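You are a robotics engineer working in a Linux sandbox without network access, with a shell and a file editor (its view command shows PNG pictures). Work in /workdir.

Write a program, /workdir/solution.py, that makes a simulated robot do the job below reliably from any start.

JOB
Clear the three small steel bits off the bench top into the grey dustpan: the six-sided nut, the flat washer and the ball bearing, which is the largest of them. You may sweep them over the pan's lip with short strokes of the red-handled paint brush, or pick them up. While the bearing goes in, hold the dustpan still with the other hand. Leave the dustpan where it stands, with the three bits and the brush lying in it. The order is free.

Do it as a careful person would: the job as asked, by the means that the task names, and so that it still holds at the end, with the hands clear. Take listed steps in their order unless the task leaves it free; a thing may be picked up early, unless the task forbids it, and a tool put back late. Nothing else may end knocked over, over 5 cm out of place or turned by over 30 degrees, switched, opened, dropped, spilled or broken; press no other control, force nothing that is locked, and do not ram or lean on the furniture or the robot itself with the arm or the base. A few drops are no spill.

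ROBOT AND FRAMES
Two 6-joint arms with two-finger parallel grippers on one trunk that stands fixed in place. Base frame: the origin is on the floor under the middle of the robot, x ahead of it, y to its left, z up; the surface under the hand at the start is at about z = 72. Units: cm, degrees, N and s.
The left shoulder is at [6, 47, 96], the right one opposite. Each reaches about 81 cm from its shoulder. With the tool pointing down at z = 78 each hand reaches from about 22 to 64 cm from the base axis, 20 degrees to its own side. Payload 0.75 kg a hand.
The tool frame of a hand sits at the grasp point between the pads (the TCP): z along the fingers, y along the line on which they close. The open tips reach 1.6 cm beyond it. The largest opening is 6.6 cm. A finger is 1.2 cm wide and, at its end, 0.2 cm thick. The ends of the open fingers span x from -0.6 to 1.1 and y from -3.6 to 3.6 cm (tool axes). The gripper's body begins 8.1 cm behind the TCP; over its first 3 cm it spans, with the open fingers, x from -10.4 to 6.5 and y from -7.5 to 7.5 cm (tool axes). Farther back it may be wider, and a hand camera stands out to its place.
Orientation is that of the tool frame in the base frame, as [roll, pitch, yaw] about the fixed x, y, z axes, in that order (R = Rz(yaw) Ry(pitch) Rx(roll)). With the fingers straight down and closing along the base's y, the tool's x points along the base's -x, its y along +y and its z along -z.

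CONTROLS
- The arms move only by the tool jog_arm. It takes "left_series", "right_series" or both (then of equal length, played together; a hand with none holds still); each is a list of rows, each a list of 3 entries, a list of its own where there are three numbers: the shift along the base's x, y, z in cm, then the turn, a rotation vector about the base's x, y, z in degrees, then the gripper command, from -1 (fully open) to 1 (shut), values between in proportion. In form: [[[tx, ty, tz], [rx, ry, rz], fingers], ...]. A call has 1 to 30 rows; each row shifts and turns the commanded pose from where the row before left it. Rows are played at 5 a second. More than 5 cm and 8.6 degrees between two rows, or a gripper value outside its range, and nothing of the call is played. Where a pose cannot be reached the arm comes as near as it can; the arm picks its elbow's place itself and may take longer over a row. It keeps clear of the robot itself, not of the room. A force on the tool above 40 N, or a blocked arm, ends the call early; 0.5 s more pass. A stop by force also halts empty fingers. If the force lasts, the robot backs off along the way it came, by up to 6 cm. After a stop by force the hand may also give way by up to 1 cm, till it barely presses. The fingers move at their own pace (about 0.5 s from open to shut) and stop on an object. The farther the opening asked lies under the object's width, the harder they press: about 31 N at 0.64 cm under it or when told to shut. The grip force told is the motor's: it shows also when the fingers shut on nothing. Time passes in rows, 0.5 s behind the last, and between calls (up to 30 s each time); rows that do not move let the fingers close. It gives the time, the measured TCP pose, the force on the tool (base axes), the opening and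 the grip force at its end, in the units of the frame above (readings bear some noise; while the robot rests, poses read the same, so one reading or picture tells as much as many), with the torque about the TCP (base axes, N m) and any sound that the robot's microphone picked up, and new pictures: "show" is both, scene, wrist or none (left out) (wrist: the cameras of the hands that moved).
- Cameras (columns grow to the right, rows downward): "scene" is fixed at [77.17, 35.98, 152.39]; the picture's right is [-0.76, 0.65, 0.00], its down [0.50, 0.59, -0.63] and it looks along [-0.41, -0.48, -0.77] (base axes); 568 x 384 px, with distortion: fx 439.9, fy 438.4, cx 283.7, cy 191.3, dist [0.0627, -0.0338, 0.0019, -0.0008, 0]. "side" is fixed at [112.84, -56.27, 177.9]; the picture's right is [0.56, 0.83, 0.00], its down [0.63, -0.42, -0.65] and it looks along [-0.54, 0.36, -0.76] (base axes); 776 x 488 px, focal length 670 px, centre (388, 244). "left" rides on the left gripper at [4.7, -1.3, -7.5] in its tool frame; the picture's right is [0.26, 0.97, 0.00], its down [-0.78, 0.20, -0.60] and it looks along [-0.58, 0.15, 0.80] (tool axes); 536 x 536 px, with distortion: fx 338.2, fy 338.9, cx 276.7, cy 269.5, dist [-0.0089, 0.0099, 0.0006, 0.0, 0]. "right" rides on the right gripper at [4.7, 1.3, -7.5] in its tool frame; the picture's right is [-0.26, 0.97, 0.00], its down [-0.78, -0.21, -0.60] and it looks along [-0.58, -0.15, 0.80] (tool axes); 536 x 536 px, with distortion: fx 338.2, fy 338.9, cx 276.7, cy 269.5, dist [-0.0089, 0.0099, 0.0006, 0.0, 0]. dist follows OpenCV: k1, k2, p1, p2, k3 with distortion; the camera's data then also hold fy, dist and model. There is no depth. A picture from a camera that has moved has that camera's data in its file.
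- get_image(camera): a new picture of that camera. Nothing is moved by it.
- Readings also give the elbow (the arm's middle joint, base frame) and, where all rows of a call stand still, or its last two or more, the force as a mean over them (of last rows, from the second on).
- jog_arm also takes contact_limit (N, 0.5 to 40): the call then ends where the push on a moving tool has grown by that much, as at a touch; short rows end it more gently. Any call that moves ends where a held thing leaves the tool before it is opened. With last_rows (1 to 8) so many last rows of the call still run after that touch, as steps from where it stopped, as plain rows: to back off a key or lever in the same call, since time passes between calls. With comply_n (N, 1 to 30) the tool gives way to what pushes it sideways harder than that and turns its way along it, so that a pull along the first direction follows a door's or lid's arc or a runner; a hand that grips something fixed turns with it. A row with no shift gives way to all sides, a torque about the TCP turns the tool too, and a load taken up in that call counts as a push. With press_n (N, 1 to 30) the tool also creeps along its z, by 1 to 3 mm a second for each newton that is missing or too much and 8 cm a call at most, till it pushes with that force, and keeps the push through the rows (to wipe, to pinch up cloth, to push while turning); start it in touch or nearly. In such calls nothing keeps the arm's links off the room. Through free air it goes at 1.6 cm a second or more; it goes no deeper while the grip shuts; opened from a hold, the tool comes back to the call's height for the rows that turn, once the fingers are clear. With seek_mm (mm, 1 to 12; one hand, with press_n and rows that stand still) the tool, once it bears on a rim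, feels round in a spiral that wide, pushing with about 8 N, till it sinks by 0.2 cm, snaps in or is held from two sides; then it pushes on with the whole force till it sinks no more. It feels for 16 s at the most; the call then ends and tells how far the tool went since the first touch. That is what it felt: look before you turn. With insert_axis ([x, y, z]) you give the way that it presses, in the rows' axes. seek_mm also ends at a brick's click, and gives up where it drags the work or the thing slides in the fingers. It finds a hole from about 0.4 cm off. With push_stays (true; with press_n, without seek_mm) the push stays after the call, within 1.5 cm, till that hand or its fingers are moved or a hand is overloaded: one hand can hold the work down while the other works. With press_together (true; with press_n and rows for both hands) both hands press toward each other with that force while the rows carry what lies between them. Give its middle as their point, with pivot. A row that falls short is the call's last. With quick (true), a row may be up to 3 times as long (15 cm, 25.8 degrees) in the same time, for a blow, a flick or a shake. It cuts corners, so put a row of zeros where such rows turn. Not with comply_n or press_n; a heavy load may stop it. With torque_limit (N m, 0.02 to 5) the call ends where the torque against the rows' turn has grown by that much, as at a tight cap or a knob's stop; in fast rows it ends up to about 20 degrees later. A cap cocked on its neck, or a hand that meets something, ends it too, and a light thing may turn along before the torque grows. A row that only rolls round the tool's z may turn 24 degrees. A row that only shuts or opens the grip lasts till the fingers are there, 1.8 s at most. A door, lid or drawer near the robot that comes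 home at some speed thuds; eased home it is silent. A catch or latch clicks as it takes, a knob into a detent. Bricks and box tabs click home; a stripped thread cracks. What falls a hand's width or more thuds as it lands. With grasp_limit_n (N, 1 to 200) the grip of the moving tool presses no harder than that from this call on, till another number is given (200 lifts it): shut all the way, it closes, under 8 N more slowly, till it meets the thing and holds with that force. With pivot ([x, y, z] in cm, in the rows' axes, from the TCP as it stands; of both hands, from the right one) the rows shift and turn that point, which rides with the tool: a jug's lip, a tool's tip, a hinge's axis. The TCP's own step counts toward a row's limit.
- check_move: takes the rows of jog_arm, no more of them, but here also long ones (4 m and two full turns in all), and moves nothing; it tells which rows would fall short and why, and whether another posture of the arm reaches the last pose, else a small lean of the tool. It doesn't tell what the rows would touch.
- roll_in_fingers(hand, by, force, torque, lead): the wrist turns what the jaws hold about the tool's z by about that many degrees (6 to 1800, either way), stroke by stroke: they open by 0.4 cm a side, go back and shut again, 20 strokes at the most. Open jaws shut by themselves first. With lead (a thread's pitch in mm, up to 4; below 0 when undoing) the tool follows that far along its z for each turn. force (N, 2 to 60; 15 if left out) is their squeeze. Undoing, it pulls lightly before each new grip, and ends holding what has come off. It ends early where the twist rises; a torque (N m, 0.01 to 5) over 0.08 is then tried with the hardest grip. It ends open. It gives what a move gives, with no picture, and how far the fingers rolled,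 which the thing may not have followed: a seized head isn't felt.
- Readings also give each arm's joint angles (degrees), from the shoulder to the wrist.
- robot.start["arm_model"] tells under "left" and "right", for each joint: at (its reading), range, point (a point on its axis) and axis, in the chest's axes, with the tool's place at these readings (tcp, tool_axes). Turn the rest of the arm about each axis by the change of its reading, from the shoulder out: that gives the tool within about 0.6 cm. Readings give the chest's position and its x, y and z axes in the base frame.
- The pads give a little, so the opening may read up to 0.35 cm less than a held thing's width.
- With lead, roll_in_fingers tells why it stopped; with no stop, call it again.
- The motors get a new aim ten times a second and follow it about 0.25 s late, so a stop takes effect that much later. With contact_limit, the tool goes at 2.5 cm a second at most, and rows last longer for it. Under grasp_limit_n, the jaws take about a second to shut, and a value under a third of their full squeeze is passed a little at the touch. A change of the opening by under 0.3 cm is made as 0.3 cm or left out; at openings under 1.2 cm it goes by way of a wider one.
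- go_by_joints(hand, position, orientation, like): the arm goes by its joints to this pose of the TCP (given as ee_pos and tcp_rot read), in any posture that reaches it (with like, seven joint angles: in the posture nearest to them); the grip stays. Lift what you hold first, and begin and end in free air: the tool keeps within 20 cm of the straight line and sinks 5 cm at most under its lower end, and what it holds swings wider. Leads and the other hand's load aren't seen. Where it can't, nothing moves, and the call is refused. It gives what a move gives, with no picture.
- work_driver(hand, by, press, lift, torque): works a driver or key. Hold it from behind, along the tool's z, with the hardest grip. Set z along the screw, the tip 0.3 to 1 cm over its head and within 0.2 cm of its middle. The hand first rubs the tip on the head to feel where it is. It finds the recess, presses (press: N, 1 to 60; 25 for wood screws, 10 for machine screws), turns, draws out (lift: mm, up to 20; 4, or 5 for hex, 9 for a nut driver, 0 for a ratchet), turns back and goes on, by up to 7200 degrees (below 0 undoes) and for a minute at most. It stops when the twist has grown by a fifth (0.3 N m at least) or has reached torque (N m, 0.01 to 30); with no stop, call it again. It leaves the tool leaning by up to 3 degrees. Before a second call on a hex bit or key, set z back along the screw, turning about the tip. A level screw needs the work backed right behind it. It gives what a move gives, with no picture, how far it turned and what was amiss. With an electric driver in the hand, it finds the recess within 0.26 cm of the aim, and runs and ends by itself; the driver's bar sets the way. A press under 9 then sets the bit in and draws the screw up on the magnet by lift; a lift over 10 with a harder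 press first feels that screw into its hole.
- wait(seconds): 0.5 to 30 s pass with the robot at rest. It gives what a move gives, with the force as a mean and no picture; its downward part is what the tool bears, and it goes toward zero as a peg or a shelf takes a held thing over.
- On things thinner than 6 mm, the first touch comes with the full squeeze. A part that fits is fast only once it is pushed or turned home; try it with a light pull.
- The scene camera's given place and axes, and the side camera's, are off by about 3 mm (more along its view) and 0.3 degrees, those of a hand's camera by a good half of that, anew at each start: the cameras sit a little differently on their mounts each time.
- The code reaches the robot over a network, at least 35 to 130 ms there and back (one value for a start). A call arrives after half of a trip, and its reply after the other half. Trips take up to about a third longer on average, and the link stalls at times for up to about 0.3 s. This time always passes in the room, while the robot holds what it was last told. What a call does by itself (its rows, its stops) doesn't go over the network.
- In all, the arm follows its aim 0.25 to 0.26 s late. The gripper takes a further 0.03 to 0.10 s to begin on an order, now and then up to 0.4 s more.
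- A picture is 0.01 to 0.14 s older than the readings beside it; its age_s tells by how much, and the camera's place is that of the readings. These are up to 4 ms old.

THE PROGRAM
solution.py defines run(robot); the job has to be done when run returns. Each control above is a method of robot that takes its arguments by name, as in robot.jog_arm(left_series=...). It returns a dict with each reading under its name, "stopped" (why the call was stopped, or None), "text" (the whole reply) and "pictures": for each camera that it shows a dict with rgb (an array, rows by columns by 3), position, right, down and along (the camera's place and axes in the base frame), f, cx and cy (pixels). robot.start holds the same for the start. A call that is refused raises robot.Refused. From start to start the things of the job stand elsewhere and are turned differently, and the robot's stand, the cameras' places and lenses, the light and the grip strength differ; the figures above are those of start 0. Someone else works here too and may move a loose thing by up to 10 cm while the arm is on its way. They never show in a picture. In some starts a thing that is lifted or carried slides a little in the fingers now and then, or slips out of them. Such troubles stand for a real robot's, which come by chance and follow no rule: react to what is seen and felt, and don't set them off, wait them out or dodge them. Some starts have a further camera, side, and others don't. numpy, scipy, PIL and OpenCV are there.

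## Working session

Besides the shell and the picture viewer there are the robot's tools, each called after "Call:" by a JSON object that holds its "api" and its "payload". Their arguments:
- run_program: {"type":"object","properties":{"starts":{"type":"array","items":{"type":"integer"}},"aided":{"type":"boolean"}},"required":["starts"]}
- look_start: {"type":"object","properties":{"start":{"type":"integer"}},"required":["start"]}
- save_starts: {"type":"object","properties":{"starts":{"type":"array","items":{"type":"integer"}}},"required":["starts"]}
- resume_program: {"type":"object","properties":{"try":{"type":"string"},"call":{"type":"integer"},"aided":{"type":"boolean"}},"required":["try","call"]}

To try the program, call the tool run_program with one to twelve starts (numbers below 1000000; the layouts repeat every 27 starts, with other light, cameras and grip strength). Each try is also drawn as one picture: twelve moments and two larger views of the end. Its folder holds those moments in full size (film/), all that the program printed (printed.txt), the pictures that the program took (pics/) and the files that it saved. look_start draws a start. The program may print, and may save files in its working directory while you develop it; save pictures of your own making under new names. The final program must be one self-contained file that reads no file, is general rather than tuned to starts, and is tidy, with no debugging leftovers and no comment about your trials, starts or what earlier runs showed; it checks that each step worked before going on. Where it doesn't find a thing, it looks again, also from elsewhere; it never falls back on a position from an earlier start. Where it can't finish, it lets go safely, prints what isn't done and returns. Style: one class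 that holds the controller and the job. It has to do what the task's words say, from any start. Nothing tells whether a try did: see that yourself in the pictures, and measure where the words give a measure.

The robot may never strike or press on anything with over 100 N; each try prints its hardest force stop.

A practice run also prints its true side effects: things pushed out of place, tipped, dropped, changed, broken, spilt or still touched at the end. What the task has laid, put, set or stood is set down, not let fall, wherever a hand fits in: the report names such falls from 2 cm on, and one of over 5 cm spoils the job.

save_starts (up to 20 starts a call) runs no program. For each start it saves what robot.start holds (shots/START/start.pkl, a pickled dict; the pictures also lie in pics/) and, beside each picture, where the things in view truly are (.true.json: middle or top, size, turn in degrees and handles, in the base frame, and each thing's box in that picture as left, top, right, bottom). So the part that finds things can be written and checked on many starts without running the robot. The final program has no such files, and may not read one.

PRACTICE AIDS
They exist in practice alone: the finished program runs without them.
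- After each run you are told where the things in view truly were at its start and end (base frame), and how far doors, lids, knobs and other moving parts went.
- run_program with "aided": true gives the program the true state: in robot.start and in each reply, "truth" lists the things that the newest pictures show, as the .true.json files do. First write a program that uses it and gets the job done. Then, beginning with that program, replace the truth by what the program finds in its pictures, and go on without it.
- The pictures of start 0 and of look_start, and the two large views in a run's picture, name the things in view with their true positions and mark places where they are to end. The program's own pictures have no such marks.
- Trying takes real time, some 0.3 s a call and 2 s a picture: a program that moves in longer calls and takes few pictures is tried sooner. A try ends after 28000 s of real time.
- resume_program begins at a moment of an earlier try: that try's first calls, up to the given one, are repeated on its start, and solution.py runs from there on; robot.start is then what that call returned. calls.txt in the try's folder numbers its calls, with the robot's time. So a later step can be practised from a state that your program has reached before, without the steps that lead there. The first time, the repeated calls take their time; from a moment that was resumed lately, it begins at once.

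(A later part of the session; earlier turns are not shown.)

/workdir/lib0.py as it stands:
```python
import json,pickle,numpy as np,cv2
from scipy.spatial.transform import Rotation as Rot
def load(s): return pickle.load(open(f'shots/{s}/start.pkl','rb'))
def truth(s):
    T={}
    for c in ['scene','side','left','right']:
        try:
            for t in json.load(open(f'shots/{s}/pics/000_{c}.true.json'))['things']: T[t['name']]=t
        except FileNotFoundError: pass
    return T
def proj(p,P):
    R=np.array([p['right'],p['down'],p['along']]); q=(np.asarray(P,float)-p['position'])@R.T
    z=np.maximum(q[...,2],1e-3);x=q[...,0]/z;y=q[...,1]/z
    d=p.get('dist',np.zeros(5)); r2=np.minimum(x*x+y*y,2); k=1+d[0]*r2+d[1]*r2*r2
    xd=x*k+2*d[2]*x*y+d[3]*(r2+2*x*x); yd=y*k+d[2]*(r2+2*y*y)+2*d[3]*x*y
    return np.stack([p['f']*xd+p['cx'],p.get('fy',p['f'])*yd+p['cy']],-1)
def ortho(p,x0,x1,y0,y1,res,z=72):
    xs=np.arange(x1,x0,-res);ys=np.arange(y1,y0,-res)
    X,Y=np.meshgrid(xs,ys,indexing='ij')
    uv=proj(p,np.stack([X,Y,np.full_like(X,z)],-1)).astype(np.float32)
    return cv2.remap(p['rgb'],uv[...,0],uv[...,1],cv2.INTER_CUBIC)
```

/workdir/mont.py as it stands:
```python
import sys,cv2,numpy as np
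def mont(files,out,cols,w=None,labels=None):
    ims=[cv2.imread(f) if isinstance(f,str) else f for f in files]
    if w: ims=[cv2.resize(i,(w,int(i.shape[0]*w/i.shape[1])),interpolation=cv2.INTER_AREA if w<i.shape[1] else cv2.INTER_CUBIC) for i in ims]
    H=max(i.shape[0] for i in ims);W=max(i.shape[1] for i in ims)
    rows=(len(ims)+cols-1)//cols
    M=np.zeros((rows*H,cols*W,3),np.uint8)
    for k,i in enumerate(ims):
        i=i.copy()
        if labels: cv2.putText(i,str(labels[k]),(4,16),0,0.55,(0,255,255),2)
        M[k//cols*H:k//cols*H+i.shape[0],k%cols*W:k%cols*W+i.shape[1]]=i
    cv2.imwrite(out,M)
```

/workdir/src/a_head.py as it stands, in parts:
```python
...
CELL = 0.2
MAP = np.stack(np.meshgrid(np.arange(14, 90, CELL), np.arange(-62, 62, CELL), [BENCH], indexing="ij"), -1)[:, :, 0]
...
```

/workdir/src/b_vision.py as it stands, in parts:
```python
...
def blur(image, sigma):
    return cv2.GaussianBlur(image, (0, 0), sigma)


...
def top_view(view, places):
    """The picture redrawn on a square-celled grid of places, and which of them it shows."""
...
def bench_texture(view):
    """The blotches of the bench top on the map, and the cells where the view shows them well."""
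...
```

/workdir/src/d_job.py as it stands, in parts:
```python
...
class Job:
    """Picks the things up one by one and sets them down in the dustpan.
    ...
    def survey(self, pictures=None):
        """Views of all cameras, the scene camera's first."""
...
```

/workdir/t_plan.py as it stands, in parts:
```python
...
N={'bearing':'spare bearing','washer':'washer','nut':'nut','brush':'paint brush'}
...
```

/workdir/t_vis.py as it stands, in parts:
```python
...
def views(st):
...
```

```bash
cd /workdir && ls runs/007_start8 runs/007_start8/film; cat runs/007_start8/printed.txt; python3 t_plan.py "range(27)"
```

```text
runs/007_start8:
calls.txt
film
film.png
jogs.pkl
log.txt
pics
printed.txt
solution.py
views.pkl

runs/007_start8/film:
00_0s.png
01_30s.png
02_53s.png
03_71s.png
04_89s.png
05_106s.png
06_132s.png
07_158s.png
08_213s.png
09_238s.png
10_308s.png
11_358s.png
no hand can take the bearing to the dustpan
no hand can take the bearing to the dustpan
no hand can take the bearing to the dustpan
no hand can take the bearing to the dustpan
the washer isn't under the hand any more
the washer isn't where it was seen
Not in the dustpan: bearing
calls 214 pictures 58 t 358.3
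0  |br r c4 t-5 a62,65 [5. 0.]60 hold[ 0.6 12.1]t5a60 |be l c11 t25 a61,75 [ 9.3 -6. ] |wa l c23 t35 a73,58 [28.  0.]RELAY |wa r c0 t0 a63,65 [0.9 4.8] |nu l c18 t15 a67,74 [10.5 -9.6] 5s
1  |br r c10 t10 a70,75 [ 5. -1.]60 hold[-12.4   0. ]t0a55 |be l c1 t5 a42,56 [2.1 6. ] |wa l c1 t5 a51,63 [-0.3 -0. ] |nu l c3 t10 a40,55 [3.3 9.6] 4s
2  |br r c7 t10 a67,73 [ 5. -1.]60 hold[-14.9   0. ]t5a44 |be l c12 t-15 a53,73 [3.3 8.4] |wa l c18 t35 a54,76 [0.9 4.8] |nu l c16 t0 a55,63 [28.  0.]RELAY |nu r c6 t10 a63,68 [ 0.9 -0. ] 4s
3  |br r c10 t25 a69,68 [ 6. -1.]60 hold[-14.9   0. ]t5a54 |be l c0 t0 a33,61 [3.3 6. ] |wa l c5 t10 a67,65 [0.9 1.2] |nu l c4 t5 a42,60 [-0.3  6. ] 4s
4  |br r c3 t0 a66,63 [ 5. -1.]60 hold[-14.9   0. ]t5a43 |be l c6 t10 a45,68 [3.3 8.4] |wa l c13 t0 a63,78 [-0.3  6. ] |nu r c7 t25 a68,60 [ 8.1 -6. ] 4s
5  |br r c22 t20F a76,62 [ 7. -2.]128 hold[-14.1   0. ]t0a41 |be l c0 t0 a34,56 [8.1 7.2] |wa l c5 t0 a67,58 [10.5  2.4] |nu l c4 t15 a63,68 [ 2.1 -4.8] 4s
6  |br r c36 t40F a61,78 [ 7. -1.]-128 hold[-14.9   0. ]t5a62 |be l c5 t20 a52,69 [4.5 7.2] |wa l c9 t25 a63,73 [3.3 2.4] |nu l c9 t10 a44,74 [0.9 6. ] 4s
7  |br r c4 t-5 a54,70 [ 5. -1.]60 hold[-14.9   0. ]t5a44 |be l c5 t-5 a36,66 [3.3 8.4] |wa l c7 t0 a64,71 [-0.3  6. ] |nu l c9 t10 a64,71 [2.1 3.6] 3s
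8  |br r c31 t0 a67,64 [34. -6.]RELAY-95 |br l c20 t20 a63,76 [6. 0.]-90 hold[  0.5 -12.1]t30a78 |be l c4 t0 a44,69 [0.9 6. ] |wa l c4 t5 a58,71 [ 0.9 -0. ] |nu l c8 t10 a55,75 [ 0.9 -4.8] 4s
9  |br r c7 t0 a55,66 [6. 1.]-120 hold[ 0.6 12.1]t0a58 |be l c1 t0 a40,60 [ 9.3 -6. ] |wa l c4 t0 a51,67 [10.5 -0. ] |nu l c3 t5 a45,61 [ 6.9 -9.6] 4s
10  |br r c31 t0F a66,49 [ 32. -10.]RELAY-87 |br l c18 t30 a61,77 [ 8. -0.]-90 hold[-15.   0.]t20a69 |be l c3 t15 a41,66 [3.3 4.8] |wa l c7 t0 a41,70 [-0.3  6. ] |nu l c7 t5 a42,71 [2.1 9.6] 3s
11  |br r c18 t30F a67,69 [5. 1.]52 hold[ 6.4 12.1]t10a68 |be l c0 t0 a38,62 [ 8.1 -6. ] |wa l c4 t-5 a65,62 [ 9.3 -1.2] |nu l c5 t10 a67,65 [ 5.7 -9.6] 3s
12  |br r c14 t25 a50,71 [6. 1.]-120 hold[ 3.1 12.1]t0a69 |be l c3 t10 a37,67 [ 9.3 -6. ] |wa l c8 t-15 a67,63 [10.5 -0. ] |nu l c8 t5 a46,72 [10.5 -9.6] 3s
13  |br r c39 t25F a76,64 [38. -8.]RELAY-58 |br l c16 t30 a63,75 [8. 0.]-90 hold[-14.9   0. ]t15a69 |be l c4 t15 a44,70 [3.3 4.8] |wa l c9 t5 a55,69 [2.1 8.4] |nu l c10 t0 a39,74 [-0.3  6. ] 4s
14  |br r c6 t0 a48,63 [6. 1.]-120 hold[ 0.6 12.1]t0a58 |be l c2 t15 a40,56 [ 9.3 -8.4] |wa l c3 t5 a56,59 [ 9.3 -3.6] |nu l c3 t0 a46,63 [10.5  1.2] 4s
15  |br r c1 t0 a54,61 [ 5. -1.]60 hold[-14.9   0. ]t0a50 |be l c2 t0 a54,70 [0.9 4.8] |wa l c5 t5 a51,64 [3.3 8.4] |nu l c9 t10 a47,73 [ 0.9 -0. ] 4s
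16  |br r c28 t0 a65,66 [32.  4.]RELAY-92 |br l c17 t0 a64,76 [7. 1.]-128 |FAIL no hand can take the bearing to the dustpan |wa l c0 t0 a50,65 [ 9.3 -6. ] |nu l c2 t10 a42,64 [ 9.3 -9.6] 4s
17  |br r c15 t25 a42,77 [ 6. -1.]60 hold[-14.9   0. ]t5a62 |be l c1 t0 a38,66 [3.3 7.2] |wa l c4 t10 a64,69 [0.9 3.6] |nu l c7 t15 a46,67 [ 2.1 -0. ] 4s
18  |br r c1 t0 a50,59 [ 6. -1.]120 |be l c14 t15 a40,63 [26.  2.]RELAY hold[-14.9   0. ]t10a52 |be r c1 t0 a64,61 [ 3.3 -7.2] |wa l c9 t15 a56,72 [ 0.9 -2.4] |nu l c11 t5 a59,71 [-0.3 -6. ] 5s
19  |br r c6 t10 a48,67 [5. 0.]60 hold[ 0.6 12.1]t0a58 |be l c2 t5 a36,65 [ 8.1 -8.4] |wa l c4 t15 a63,69 [ 9.3 -2.4] |nu l c9 t20 a40,63 [ 5.7 -6. ] 4s
20  |br r c4 t0 a46,62 [5. 0.]-60 hold[-14.9   0. ]t0a41 |be l c0 t0 a37,63 [8.1 4.8] |wa l c3 t10 a56,59 [9.3 9.6] |nu l c3 t0 a42,64 [10.5 -0. ] 5s
21  |br r c5 t-5 a50,68 [5. 0.]60 hold[ 0.6 12.1]t5a55 |be l c1 t10 a38,60 [ 8.1 -8.4] |wa l c0 t0 a53,61 [ 9.3 -3.6] |nu l c4 t15 a55,67 [-0.3 -0. ] 5s
22  |br r c1 t0 a54,61 [ 6. -1.]120 |be l c13 t0 a46,62 [28.  0.]RELAY hold[-14.9   0. ]t5a52 |be r c1 t0 a62,61 [ 3.3 -7.2] |wa l c10 t15 a58,72 [ 0.9 -2.4] |nu l c12 t5 a57,72 [-0.3 -6. ] 5s
23  |br r c16 t20 a73,72 [5. 1.]-60 hold[-14.1   0. ]t0a58 |be l c0 t0 a36,52 [8.1 7.2] |wa l c2 t10 a57,65 [-0.3 -0. ] |nu l c2 t0 a40,54 [10.5  2.4] 4s
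24  |br r c4 t0 a45,64 [ 5. -0.]60 hold[ 0.6 12.1]t5a54 |be l c0 t0 a39,60 [ 8.1 -8.4] |wa l c1 t-5 a55,65 [ 9.3 -3.6] |nu l c6 t0 a46,65 [ 5.7 -6. ] 5s
25  |br r c3 t0 a53,64 [ 5. -1.]60 hold[-14.9   0. ]t5a41 |be l c6 t10 a53,66 [3.3 8.4] |wa l c11 t25 a61,70 [0.9 4.8] |nu l c19 t25 a62,71 [0.9 1.2] 4s
26  |br r c19 t30F a59,76 [7. 0.]-120 hold[  0.6 -12.1]t10a68 |be l c1 t-5 a34,64 [3.3 6. ] |wa l c2 t5 a48,68 [-0.3  1.2] |nu l c4 t5 a37,65 [-0.3  6. ] 4s
```

View /workdir/runs/007_start8/film.png

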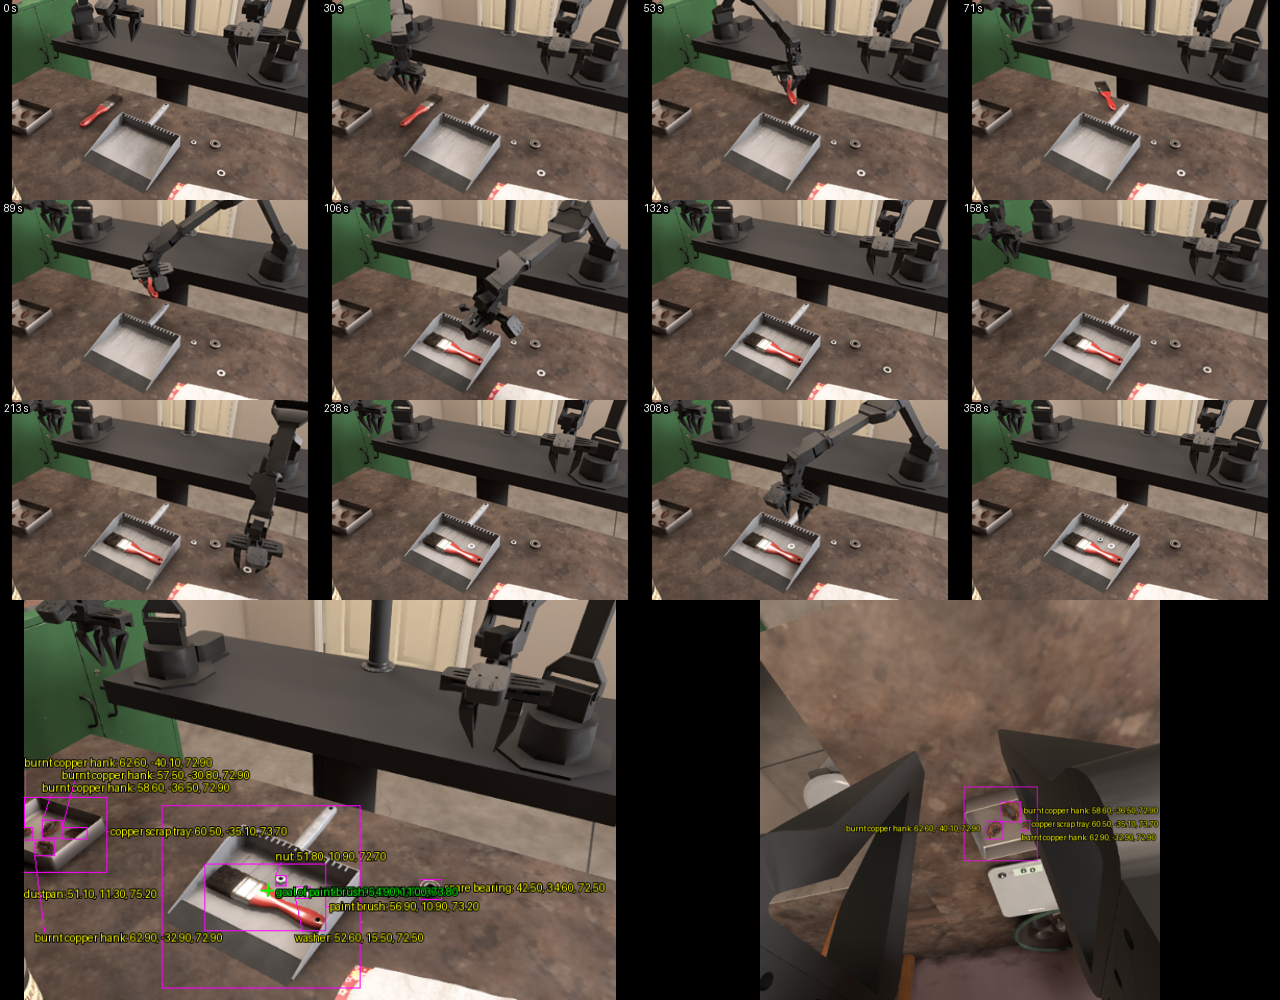

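```bash
cd /workdir && cat > t_hold.py <<'EOF'
from t_plan import *
for s in range(40):
    T=truth(s);st=load(s)
    print(s,' '.join(f"{n[:3]} {np.array(T[k]['centre'][:2])} {T[k]['yaw']:.0f}" if k in T else n+' ?' for n,k in [('pan','dustpan')]+list(N.items())), 'side' in st['pictures'], np.round(st['chest position'],1))
EOF
python3 t_hold.py; cat lib0.py | head -40
```

```text
0 pan [ 51.1 -13.4] -172 bea [46.3 13.4] -131 was [61.5  9.1] -93 nut [53.6 11.4] 135 bru [ 54.  -34.3] -171 True [ 0. -0. 96.]
1 pan [36.9  4.5] 27 bea [37.7 32.4] 31 was [47.7 40.6] 56 nut [35.6 40.7] 89 bru [ 49.2 -23.2] 174 True [-0. -0. 96.]
2 pan [48.3 -7.6] 24 bea [47.4 18.1] -116 was [52.7 24.5] -77 nut [48.8 27.3] -100 bru [ 50.3 -31.7] -175 True [ 0. -0. 96.]
3 pan [40.4  3.5] 17 bea [30.8 35.8] -168 was [61.6 30.8] -18 nut [33.7 26.5] 118 bru [ 63.9 -21. ] -16 True [-0.  0. 96.]
4 pan [40.3 -7.5] 6 bea [32.9 24.5] 68 was [51.5 21.6] 88 nut [29.  11.6] 36 bru [ 56.3 -36.5] 165 True [-0. -0. 96.]
5 pan [36.1 -3.3] 79 bea [26.4 28. ] 91 was [52.6 19.7] 125 nut [46.6 19.2] 156 bru [ 61.1 -14.3] -100 True [-0.  0. 96.]
6 pan [51.6  1.8] 12 bea [39.4 32.8] -136 was [47.6 26. ] -8 nut [28.7 21.9] 68 bru [ 60.7 -23. ] 170 True [-0. -0. 96.]
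7 pan [42.3 -3.9] 19 bea [33.5 31.3] -64 was [53.1 23.2] 16 nut [52.4 19.2] -26 bru [ 53.3 -29.4] -16 True [-0. -0. 96.]
8 pan [51.1 11.5] -5 bea [42.5 34.6] -19 was [52.8 39.6] 34 nut [44.8 27.8] 1 bru [ 43.7 -11.6] 176 True [-0. -0. 96.]
9 pan [45.9 -0.3] 172 bea [38.3 34.7] 134 was [45.5 27.5] -135 nut [35.4 24.5] 58 bru [ 53.2 -28.7] 10 True [-0. -0. 96.]
10 pan [51.2  6.9] 7 bea [29.6 31. ] -20 was [35.1 26.3] 76 nut [38.6 36.2] -102 bru [ 55.3 -19.1] -179 True [-0.  0. 96.]
11 pan [53.   6.4] 169 bea [29.3 24.3] 90 was [56.8 26. ] -15 nut [59.3 24.4] -85 bru [ 65.  -18.9] -177 True [-0.  0. 96.]
12 pan [55.6  0.8] 147 bea [31.2 36.1] -62 was [61.3 25.2] 88 nut [32.  18.9] 164 bru [ 52.  -22.5] 0 True [-0.  0. 96.]
13 pan [54.4  7.6] 18 bea [38.4 44.9] -107 was [48.5 31.1] -137 nut [38.5 38.8] -81 bru [ 64.2 -20.6] 152 True [ 0. -0. 96.]
14 pan [40.3  2.6] -173 bea [23.4 22.9] 34 was [46.2 25.4] 11 nut [38.6 23.9] -36 bru [ 43.7 -21.5] 21 True [ 0. -0. 96.]
15 pan [36.2 -3.6] -4 bea [38.  12.8] 177 was [42.  24.3] -36 nut [33.9 22.3] -152 bru [ 50.1 -24.9] -11 True [-0. -0. 96.]
16 pan [59.9 11.6] 172 bea [41.9 40.9] -16 was [49.1 47.8] 173 nut [37.1 38.1] -82 bru [ 49.3 -12.4] -16 True [-0.  0. 96.]
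17 pan [45.6  4.7] 11 bea [37.6 38.4] 66 was [54.8 21.6] 98 nut [32.1 25.4] 89 bru [ 38.7 -21.9] -9 True [-0. -0. 96.]
18 pan [43.6 -2. ] -87 bea [23.5 23.2] 54 was [40.9 23.9] -23 nut [48.7 25.1] -25 bru [ 48.7 -28. ] -3 True [-0.  0. 96.]
19 pan [47.4 -5.4] -172 bea [28.5 30. ] -46 was [44.8 14.5] -169 nut [22.1 24.3] -140 bru [ 41.3 -26. ] 0 True [ 0.  0. 96.]
20 pan [37.  -6.1] 90 bea [32.3 30.1] -8 was [46.3 29.5] 153 nut [32.  20.9] 96 bru [ 38.3 -28.7] -179 True [ 0.  0. 96.]
21 pan [38.5 -0.8] -169 bea [24.4 23.9] 60 was [44.7 23.4] 129 nut [34.2 17.2] -167 bru [ 43.1 -26.4] 172 True [-0.  0. 96.]
22 pan [44.1 -1.7] -81 bea [37.5 22.4] -113 was [46.6 29.2] -45 nut [47.3 25.4] -142 bru [ 52.  -27.5] 0 True [ 0. -0. 96.]
23 pan [42.1  3.9] 92 bea [36.2 44.9] 99 was [44.7 25. ] -139 nut [32.1 24.9] 131 bru [ 60.2 -19.3] 89 True [ 0.  0. 96.]
24 pan [38.6 -4.1] -162 bea [32.7 27.5] -177 was [44.8 17.2] -157 nut [39.1 24.2] 164 bru [ 43.3 -26. ] 0 True [ 0. -0. 96.]
25 pan [40.6 -7.2] 14 bea [40.5 23. ] -14 was [51.1 19.8] 156 nut [52.7 15.2] -123 bru [ 45.4 -31.5] -172 True [ 0.  0. 96.]
26 pan [44.7  9.6] -20 bea [35.5 42. ] 138 was [44.6 37.9] -97 nut [30.9 31.8] -170 bru [ 59.7 -17.5] -163 True [ 0. -0. 96.]
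27 pan [ 51.1 -13.4] -172 bea [46.3 13.4] -131 was [61.5  9.1] -93 nut [53.6 11.4] 135 bru [ 54.  -34.3] -171 True [ 0.  0. 96.]
28 pan [36.9  4.4] 27 bea [37.7 32.4] 31 was [47.7 40.6] 56 nut [35.6 40.7] 89 bru [ 49.2 -23.2] 174 True [ 0. -0. 96.]
29 pan [48.3 -7.6] 24 bea [47.4 18.1] -116 was [52.7 24.5] -77 nut [48.8 27.3] -100 bru [ 50.3 -31.7] -175 True [ 0.  0. 96.]
30 pan [40.4  3.5] 17 bea [30.8 35.8] -168 was [61.6 30.8] -18 nut [33.7 26.5] 118 bru [ 63.9 -21. ] -16 True [ 0.  0. 96.]
31 pan [40.3 -7.5] 6 bea [32.9 24.5] 69 was [51.5 21.6] 88 nut [29.  11.6] 36 bru [ 56.3 -36.5] 165 True [ 0.  0. 96.]
32 pan [36.1 -3.3] 79 bea [26.4 28. ] 91 was [52.6 19.7] 125 nut [46.6 19.2] 156 bru [ 61.1 -14.3] -100 True [ 0.  0. 96.]
33 pan [51.6  1.8] 12 bea [39.4 32.8] -136 was [47.6 26. ] -8 nut [28.7 21.9] 68 bru [ 60.7 -23. ] 170 True [-0. -0. 96.]
34 pan [42.3 -3.9] 19 bea [33.5 31.3] -64 was [53.1 23.2] 16 nut [52.4 19.2] -26 bru [ 53.3 -29.4] -15 True [-0. -0. 96.]
35 pan [51.1 11.5] -5 bea [42.5 34.6] -19 was [52.8 39.6] 34 nut [44.8 27.8] 1 bru [ 43.7 -11.6] 176 True [ 0.  0. 96.]
36 pan [45.9 -0.3] 172 bea [38.3 34.7] 134 was [45.5 27.5] -135 nut [35.4 24.5] 58 bru [ 53.2 -28.7] 10 True [ 0.  0. 96.]
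37 pan [51.2  6.9] 7 bea [29.6 31. ] -20 was [35.1 26.3] 76 nut [38.6 36.2] -102 bru [ 55.3 -19.1] -179 True [ 0.  0. 96.]
38 pan [53.   6.4] 169 bea [29.3 24.3] 90 was [56.8 26. ] -15 nut [59.3 24.4] -85 bru [ 65.  -18.9] -177 True [ 0. -0. 96.]
39 pan [55.6  0.8] 147 bea [31.2 36.1] -62 was [61.3 25.2] 88 nut [32.  18.9] 164 bru [ 52.  -22.5] 0 True [ 0.  0. 96.]
import json,pickle,numpy as np,cv2
from scipy.spatial.transform import Rotation as Rot
def load(s): return pickle.load(open(f'shots/{s}/start.pkl','rb'))
def truth(s):
    T={}
    for c in ['scene','side','left','right']:
        try:
            for t in json.load(open(f'shots/{s}/pics/000_{c}.true.json'))['things']: T[t['name']]=t
        except FileNotFoundError: pass
    return T
def proj(p,P):
    R=np.array([p['right'],p['down'],p['along']]); q=(np.asarray(P,float)-p['position'])@R.T
    z=np.maximum(q[...,2],1e-3);x=q[...,0]/z;y=q[...,1]/z
    d=p.get('dist',np.zeros(5)); r2=np.minimum(x*x+y*y,2); k=1+d[0]*r2+d[1]*r2*r2
    xd=x*k+2*d[2]*x*y+d[3]*(r2+2*x*x); yd=y*k+d[2]*(r2+2*y*y)+2*d[3]*x*y
    return np.stack([p['f']*xd+p['cx'],p.get('fy',p['f'])*yd+p['cy']],-1)
def ortho(p,x0,x1,y0,y1,res,z=72):
    xs=np.arange(x1,x0,-res);ys=np.arange(y1,y0,-res)
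    X,Y=np.meshgrid(xs,ys,indexing='ij')
    uv=proj(p,np.stack([X,Y,np.full_like(X,z)],-1)).astype(np.float32)
    return cv2.remap(p['rgb'],uv[...,0],uv[...,1],cv2.INTER_CUBIC)
```

```bash
cd /workdir && grep -n "TEXT" runs/007_start*/log.txt | cut -c1-400; grep -B28 -A3 "TEXT" runs/007_start19/log.txt | sed 's/ \+/ /2g; s/sag \[[^]]*\]//' | cut -c1-170 | head -90
```

```text
runs/007_start0/log.txt:169:    TEXT None | time_s: 143.1 / left_ee_pos: [56.18, 12.64, 84.18] / left_tcp_rot: [-175.9, -30.1, -41.7] / left_wrist_force: [-15.7, 11.5, 3.7] / left_wrist_torque: [0.12, 0.31, 0.0] / left_width: 4.69 / left_gripper_force: 0.1 / left_joint angles: [34.6, 40.4, 0.0, 76.5, -1.0, 32.8, 174.7] / left_elbow: [25.7, 33.39, 115.01] / lef
runs/007_start19/log.txt:235:    TEXT stopped in row 1 (left hand): the force on the tool passed its limit at 40 N (the readings are from after the stop); the commanded pose is now the measured one | time_s: 173.0 / left_ee_pos: [23.05, 25.07, 74.14] / left_tcp_rot: [-178.0, -23.7, 170.2] / left_wrist_force: [-3.2, 1.5, 1.1] / left_mean force: [-7.54, 9.92, 19.8] / left_wrist_torque: [-0.13, -0.36
runs/007_start19/log.txt:283:    TEXT stopped in row 1 (left hand): the force on the tool passed its limit at 41 N (the readings are from after the stop); the commanded pose is now the measured one | time_s: 200.7 / left_ee_pos: [23.91, 25.25, 74.14] / left_tcp_rot: [-178.9, -23.9, -149.0] / left_wrist_force: [3.0, -5.7, -0.4] / left_mean force: [-6.45, 10.15, 20.88] / left_wrist_torque: [0.04, -0
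> put_away nut [call 116 t=155.1]
  plan nut left cost 10.7 direct True tilt 20 w1.74 yaw 350 goal [ 6.9 -4.8]
  > sight nut [call 116 t=155.1]
    follow l n17 at [27.54 22.6 85.69] miss [ 0.12 -0.35 0.65] 3.4  F[9.2, -8.8, -6.1] w3.91
    travel height 11.5
    look #18 l z85.9 reg shift [ 0.4 -0.73 -0.58] twist [ 4.01 -0.72 -0.81]
    bits bearing: washer: nut:22.6/23.8=0.87
    spot nut near [22.6 23.8 0. ] -> [22.56 23.82 0. ] truth ([22.1, 24.3, 72.4], -140.0, 0)
    plan nut left cost 10.6 direct True tilt 20 w1.74 yaw 350 goal [ 6.9 -4.8]
  > pick nut [call 118 t=160.4]
    follow l n3 at [26.07 23.3 81.82] miss [-0.06 0.11 0.28] 0.7  F[2.5, -1.6, 5.5] w3.91
    follow l n4 at [23.2 23.76 76.35] miss [-0.06 0.06 0.01] 0.5  F[2.6, -1.4, 6.0] w3.91
    look #19 l z76.9 - shift [ 0.4 -0.73 -0.58] twist [ 4.01 -0.72 -0.81]
    bits bearing: washer: nut:22.7/23.9=0.84,21.4/21.2=0.27
    spot nut near [22.56 23.82 0. ] -> [22.72 23.92 0. ] truth ([22.1, 24.3, 72.4], -140.0, 0)
    > touch [call 121 t=164.9]
      follow l n1 at [23.27 23.84 75.06] miss [-0.15 0.04 -0.08] 0.4  F[2.3, -2.7, 5.5] w3.91
      follow l n2 at [23.3 24.01 74.39] miss [-0.12 0.21 -0.05] 0.2  F[-5.9, 5.0, 6.6] w3.91
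      jog [23.29 24.01 74.14] push 6.8 w3.91
      jog [23.31 24.01 74.02] push 6.4 w3.91
      jog [23.27 23.99 73.83] push 6.5 w3.91
      jog [23.28 24.01 73.66] push 6.5 w3.91
      jog [23.28 24. 73.55] push 10.3 w3.93
      jog [23.29 23.99 73.55] push 18.5 w3.96
    touch height 0.01
    look #20 l z74.1 - shift [ 0.4 -0.73 -0.59] twist [ 4.01 -0.72 -0.81]
    bits bearing:18.9/20.4=0.26 washer: nut:22.8/24.0=0.85
    spot nut near [22.72 23.92 0. ] -> [22.76 23.96 0. ] truth ([22.1, 24.3, 72.4], -140.0, 0)
    TEXT stopped in row 1 (left hand): the force on the tool passed its limit at 40 N (the readings are from after the stop); the commanded pose is now the measured one |
    ! pick the left hand was stopped: stopped in row 1 (left hand): the force on the tool passed its limit at 40 N (the readings are from after the stop); the commanded p
  ! put_away the left hand was stopped: stopped in row 1 (left hand): the force on the tool passed its limit at 40 N (the readings are from after the stop); the commanded
  fingers l 4.5 -> 4.46 at [23.45 24.33 73.53] F[5.0, -4.0, -1.4] 0.1
--
    > touch [call 138 t=183.5]
      follow l n1 at [23.89 24.92 75.1 ] miss [-0.14 0.07 -0.04] 0.3  F[-6.9, 5.3, 6.9] w3.96
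      follow l n2 at [24.21 24.87 74.38] miss [ 0.18 0.02 -0.06] 0.3  F[-5.3, 4.6, 7.2] w3.96
      jog [24.35 24.8 74.3 ] push 5.4 w3.96
      jog [24.33 24.83 74.06] push 6.1 w3.96
      jog [24.31 24.83 73.9 ] push 6.2 w3.96
      jog [24.3 24.83 73.69] push 6.4 w3.96
      jog [24.28 24.86 73.57] push 13.5 w3.98
      jog [24.31 24.84 73.57] push 18.2 w4.05
    touch height 0.03
    look #23 l z74.1 - shift [ 0.24 -0.51 -0.6 ] twist [ 3.55 0.23 -1. ]
    bits bearing:20.6/20.2=0.28 washer: nut:23.5/24.4=0.88
    spot nut near [23.42 24.5 0. ] -> [23.46 24.42 0. ] truth ([22.6, 24.7, 72.4], -131.0, 0)
    follow l n2 at [24.81 25.21 75. ] miss [-0. 0.06 -0.18] 0.3  F[-0.7, -1.3, -10.5] w3.96
    > touch [call 148 t=192.0]
      follow l n1 at [24.07 24.77 75.19] miss [-0. -0. 0.05] 0.3  F[8.3, -4.6, -10.1] w3.96
      follow l n2 at [24.08 24.68 74.61] miss [ 0.01 -0.09 0.17] 0.4  F[-5.9, 4.5, 7.3] w3.96
      jog [24.09 24.72 74.41] push 6.4 w3.96
      jog [24.1 24.73 74.21] push 6.2 w3.96
      jog [24.13 24.69 73.98] push 7.0 w3.96
      jog [24.18 24.68 73.89] push 6.6 w3.96
      jog [24.12 24.73 73.64] push 6.9 w3.96
      jog [24.15 24.72 73.54] push 9.6 w3.98
      jog [24.18 24.7 73.54] push 18.8 w4.03
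    touch height 0.00
    look #24 l z74.1 - shift [ 0.24 -0.51 -0.6 ] twist [ 3.55 0.23 -1. ]
    bits bearing:20.5/20.1=0.35 washer: nut:23.4/24.5=0.88
    spot nut near [23.46 24.42 0. ] -> [23.44 24.46 0. ] truth ([22.6, 24.7, 72.4], -131.0, 0)
    TEXT stopped in row 1 (left hand): the force on the tool passed its limit at 41 N (the readings are from after the stop); the commanded pose is now the measured one |
    ! pick the left hand was stopped: stopped in row 1 (left hand): the force on the tool passed its limit at 41 N (the readings are from after the stop); the commanded p
  ! put_away the left hand was stopped: stopped in row 1 (left hand): the force on the tool passed its limit at 41 N (the readings are from after the stop); the commanded
  fingers l 5.6 -> 5.57 at [24.18 24.76 73.55] F[3.2, -3.6, 0.4] 0.1
```

```bash
cd /workdir && grep -h "fingers \|touch height" runs/006*/log.txt runs/007_start*/log.txt | sed 's/ \+/ /g' | paste -sd' ' | sed 's/touch height/\ntouch height/g' | cut -c1-200
```

```text
 
touch height -0.15  fingers r 0.0 -> 2.37 at [ 46.89 -24.27 73.6 ] F[-13.7, -8.9, 12.5] 32.4  
touch height 0.49  fingers r 3.3 -> 3.38 at [38.99 -7.33 74.4 ] F[-10.4, -11.7, 4.6] 0.1  fingers r 0.0 -> 2.14 at [23.16 -3.04 76.4 ] F[1.8, 7.0, 0.1] 32.7  
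touch height 0.08  fingers l 0.0 -> 3.38 at [37.54 12.29 73.58] F[-5.9, 5.8, 8.8] 33.0  
touch height 0.14  fingers l 4.7 -> 4.67 at [39.52 3.93 74.02] F[-8.8, 9.3, 6.2] 0.0  fingers r 4.5 -> 4.53 at [23.26 -3.1 76.68] F[-2.5, -8.4, -2.1] 0.1  
touch height 0.08  fingers l 0.0 -> 2.28 at [41.75 24.23 73.57] F[-11.6, 7.9, 7.4] 32.9  
touch height 0.57  fingers l 3.6 -> 3.56 at [35.93 1. 74.48] F[-6.7, 6.6, 2.4] 0.1  
touch height 0.04  fingers l 0.0 -> 1.7 at [37.05 14.84 73.6 ] F[4.0, -5.7, 15.1] 32.7  
touch height 0.14  fingers l 2.9 -> 2.9 at [35.96 -3.77 74.03] F[-3.5, 4.4, 6.8] 0.1  
touch height -0.04  fingers r 0.0 -> 2.14 at [ 58.11 -33.61 73.64] F[-6.1, -2.9, 11.7] 30.8  
touch height 0.00  fingers r 3.3 -> 3.33 at [ 48.19 -10.21 74.05] F[-5.0, -5.0, -0.4] 0.0  fingers r 0.0 -> 0.26 at [ 52.7 -25.46 76.43] F[-15.3, -9.0, 4.9] 30.7  
touch height 0.05  fingers l 0.0 -> 3.38 at [46.17 12.61 73.46] F[-8.2, 9.5, 9.4] 30.9  
touch height -0.17  fingers l 4.7 -> 4.67 at [41.23 -7.99 73.7 ] F[-10.9, 17.3, 1.5] 0.1  fingers r 2.7 -> 2.65 at [ 52.8 -25.41 76.42] F[6.0, 2.7, 0.3] 0.1  
touch height 0.07  fingers l 0.0 -> 2.23 at [61.41 9.61 73.35] F[-14.3, 8.1, 10.1] 31.5  
touch height -0.13  fingers l 3.6 -> 3.66 at [28.46 -1.45 73.28] F[-3.1, 8.7, 11.3] 0.4  
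touch height -0.24  fingers r 0.0 -> 2.24 at [28.11 -1.89 73.61] F[-7.0, -12.1, 11.4] 31.0  
touch height 0.04  fingers r 3.6 -> 3.55 at [ 50.67 -19.69 74.01] F[7.9, 4.3, 0.8] 0.1  
touch height 0.04  fingers l 0.0 -> 1.73 at [53.49 11.23 73.55] F[-13.1, 10.9, 6.4] 30.9  
touch height -0.07  fingers l 2.9 -> 2.94 at [39.81 -5.14 73.87] F[-8.7, 11.3, 0.0] 0.1  
touch height -0.05  fingers r 0.0 -> 2.28 at [ 39.41 -26.47 73.58] F[-7.8, -5.7, 15.3] 33.2  
touch height -0.09  fingers r 3.3 -> 3.24 at [44.62 -3.27 73.87] F[-6.8, -5.9, 0.4] 0.0  fingers r 0.0 -> 0.25 at [ 48.94 -17.92 76.44] F[-13.2, -9.7, 4.2] 33.4  
touch height 0.05  fingers l 0.0 -> 3.38 at [29.92 29.82 73.57] F[-3.9, 11.8, 21.4] 32.9  
touch height -0.01  fingers l 4.7 -> 4.67 at [39.05 2.05 73.93] F[-11.0, 15.9, 8.3] 0.3  fingers r 2.6 -> 2.65 at [ 49.05 -17.79 76.44] F[0.8, 0.3, 1.4] 0.0  
touch height 0.01  fingers l 0.0 -> 2.28 at [45.73 14.57 73.54] F[-4.5, 3.5, 10.0] 33.3  
touch height -0.41  fingers l 3.6 -> 3.59 at [38.3 -3.54 73.51] F[-4.4, 3.8, 12.6] 0.1  
touch height 0.01  fingers l 4.5 -> 4.46 at [23.45 24.33 73.53] F[5.0, -4.0, -1.4] 0.1  
touch height 0.03  
touch height 0.00  fingers l 5.6 -> 5.57 at [24.18 24.76 73.55] F[3.2, -3.6, 0.4] 0.1  
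touch height 0.13  fingers l 0.0 -> 1.54 at [23.83 24. 73.47] F[-5.4, 12.3, 18.9] 33.5  
touch height -0.10  fingers l 2.9 -> 2.92 at [40.31 -1.4 73.76] F[-3.9, 3.2, 0.8] 0.0  
touch height -0.03  fingers r 0.0 -> 2.21 at [ 47.14 -11.46 73.6 ] F[-10.2, -7.5, 10.0] 30.5  
touch height 0.07  fingers r 3.3 -> 3.16 at [29.87 0.74 73.73] F[-2.7, -7.9, 16.6] 0.1  
touch height 0.02  fingers l 0.0 -> 2.21 at [29.43 2.11 73.53] F[-2.3, 3.9, 11.7] 29.8  
touch height -0.08  fingers l 3.3 -> 3.3 at [56.74 15.58 73.76] F[-16.2, 8.5, 8.8] 0.5  
touch height 0.03  fingers l 0.0 -> 2.24 at [47.6 46.81 73.64] F[-7.9, -2.1, 9.7] 30.2  
touch height 0.12  fingers l 3.6 -> 3.54 at [52.02 16.43 74.15] F[-18.9, 13.8, 8.2] 0.1  
touch height 0.14  fingers l 0.0 -> 1.77 at [44.58 27.96 73.57] F[-6.7, 3.0, 14.0] 30.1  
touch height -0.14  fingers l 2.9 -> 2.92 at [50.68 11.79 73.82] F[-7.9, 5.9, 9.7] 0.0
```

```bash
cd /workdir && python3 - <<'EOF'
import pickle,cv2,numpy as np
from mont import mont
V=pickle.load(open('runs/007_start8/views.pkl','rb'))
ims=[cv2.imread('runs/007_start8/film/03_71s.png')]+[V[i]['rgb'][...,::-1].copy() for i in (7,8,9,10,12)]
mont(ims,'v/a.png',3,w=520,labels=['71s',7,8,9,10,12])
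for i in (7,8,9,10,11,12): print(i,V[i]['truth']['paint brush'])
EOF
```

```text
7 {'name': 'paint brush', 'centre': [27.5, -2.5, 83.0], 'size': [22.0, 5.1, 1.7], 'yaw': -141.0, 'tilt': 1, 'foot_top_z': [82.0, 84.1], 'handles': [[32.5, 1.5, 83.1]]}
8 {'name': 'paint brush', 'centre': [26.7, -0.7, 72.8], 'size': [22.0, 5.1, 1.7], 'yaw': -136.0, 'tilt': 8, 'foot_top_z': [71.5, 74.1], 'handles': [[31.3, 3.8, 72.8]]}
9 {'name': 'paint brush', 'centre': [26.7, -0.7, 72.8], 'size': [22.0, 5.1, 1.7], 'yaw': -136.0, 'tilt': 8, 'foot_top_z': [71.5, 74.1], 'handles': [[31.3, 3.8, 72.8]]}
10 {'name': 'paint brush', 'centre': [26.7, -0.7, 72.8], 'size': [22.0, 5.1, 1.7], 'yaw': -136.0, 'tilt': 8, 'foot_top_z': [71.5, 74.1], 'handles': [[31.3, 3.8, 72.8]]}
11 {'name': 'paint brush', 'centre': [26.7, -0.7, 72.8], 'size': [22.0, 5.1, 1.7], 'yaw': -136.0, 'tilt': 8, 'foot_top_z': [71.5, 74.1], 'handles': [[31.3, 3.8, 72.8]]}
12 {'name': 'paint brush', 'centre': [57.3, 13.6, 82.2], 'size': [22.0, 5.1, 1.7], 'yaw': -95.0, 'tilt': 9, 'foot_top_z': [80.8, 83.5], 'handles': [[57.9, 20.1, 82.2]]}
```

View /workdir/v/a.png

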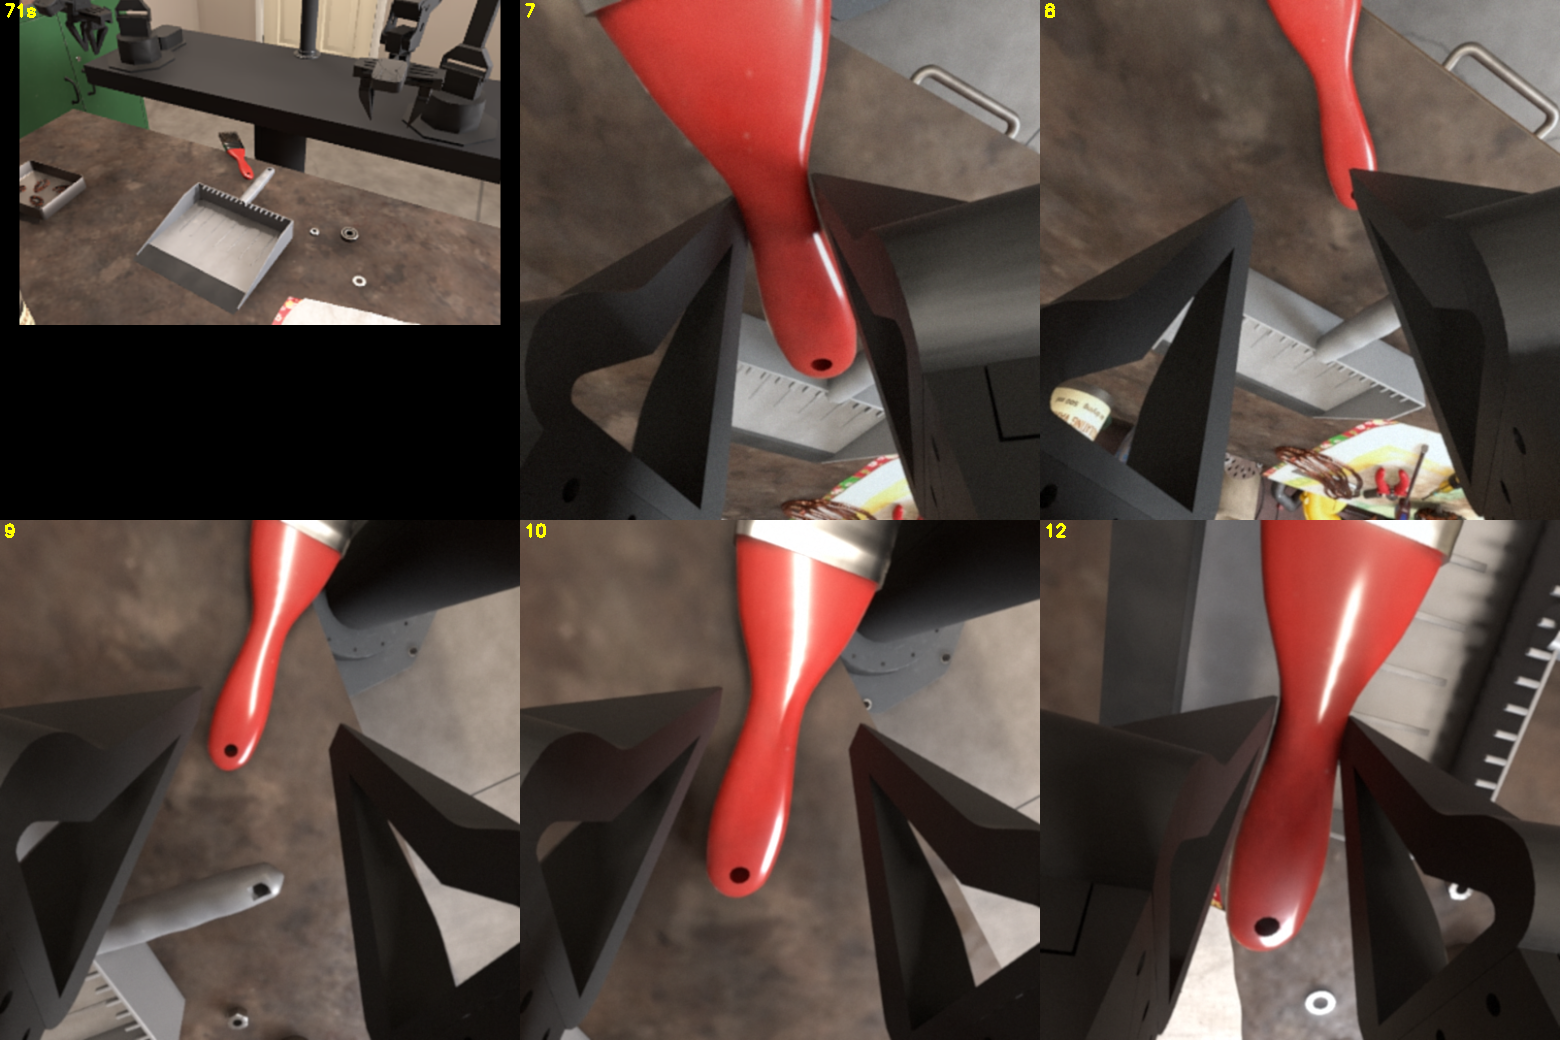

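```bash
cd /workdir && cat > t_flat.py <<'EOF'
from t_plan import *
from mont import mont
ims=[]
for s in eval(sys.argv[1]):
    st=load(s);J=Job(SimpleNamespace(start=st));V=J.survey(st['pictures'])
    top,seen=top_view(V[0],MAP)
    im=np.clip(top,0,255).astype(np.uint8)[...,::-1].copy()
    T=[bench_texture(v) for v in V]
    def fl(idx):
        flat=np.zeros(MAP.shape[:2],bool)
        for i in idx:
            for j in idx:
                if j<i: flat|=(blur(T[i][0]*T[j][0],6)>0.25)&(T[i][1]*T[j][1]>0)
        return flat
    f=fl([0,len(V)-2,len(V)-1]); g=fl(range(len(V)))
    im[g]=im[g]*0.6+np.array([100,0,0]);im[f]=im[f]*0.6+np.array([0,100,0])
    for x in (20,25,30): im[int((x-14)/CELL),::6]=(0,255,255)
    ims.append(im[::-1,::-1].copy())
mont(ims,'v/a.png',3,w=520,labels=list(eval(sys.argv[1])))
EOF
python3 t_flat.py "[0,1,5,8,10,13,16,19,23,26,11,12]"
```

```text
(no output)
```

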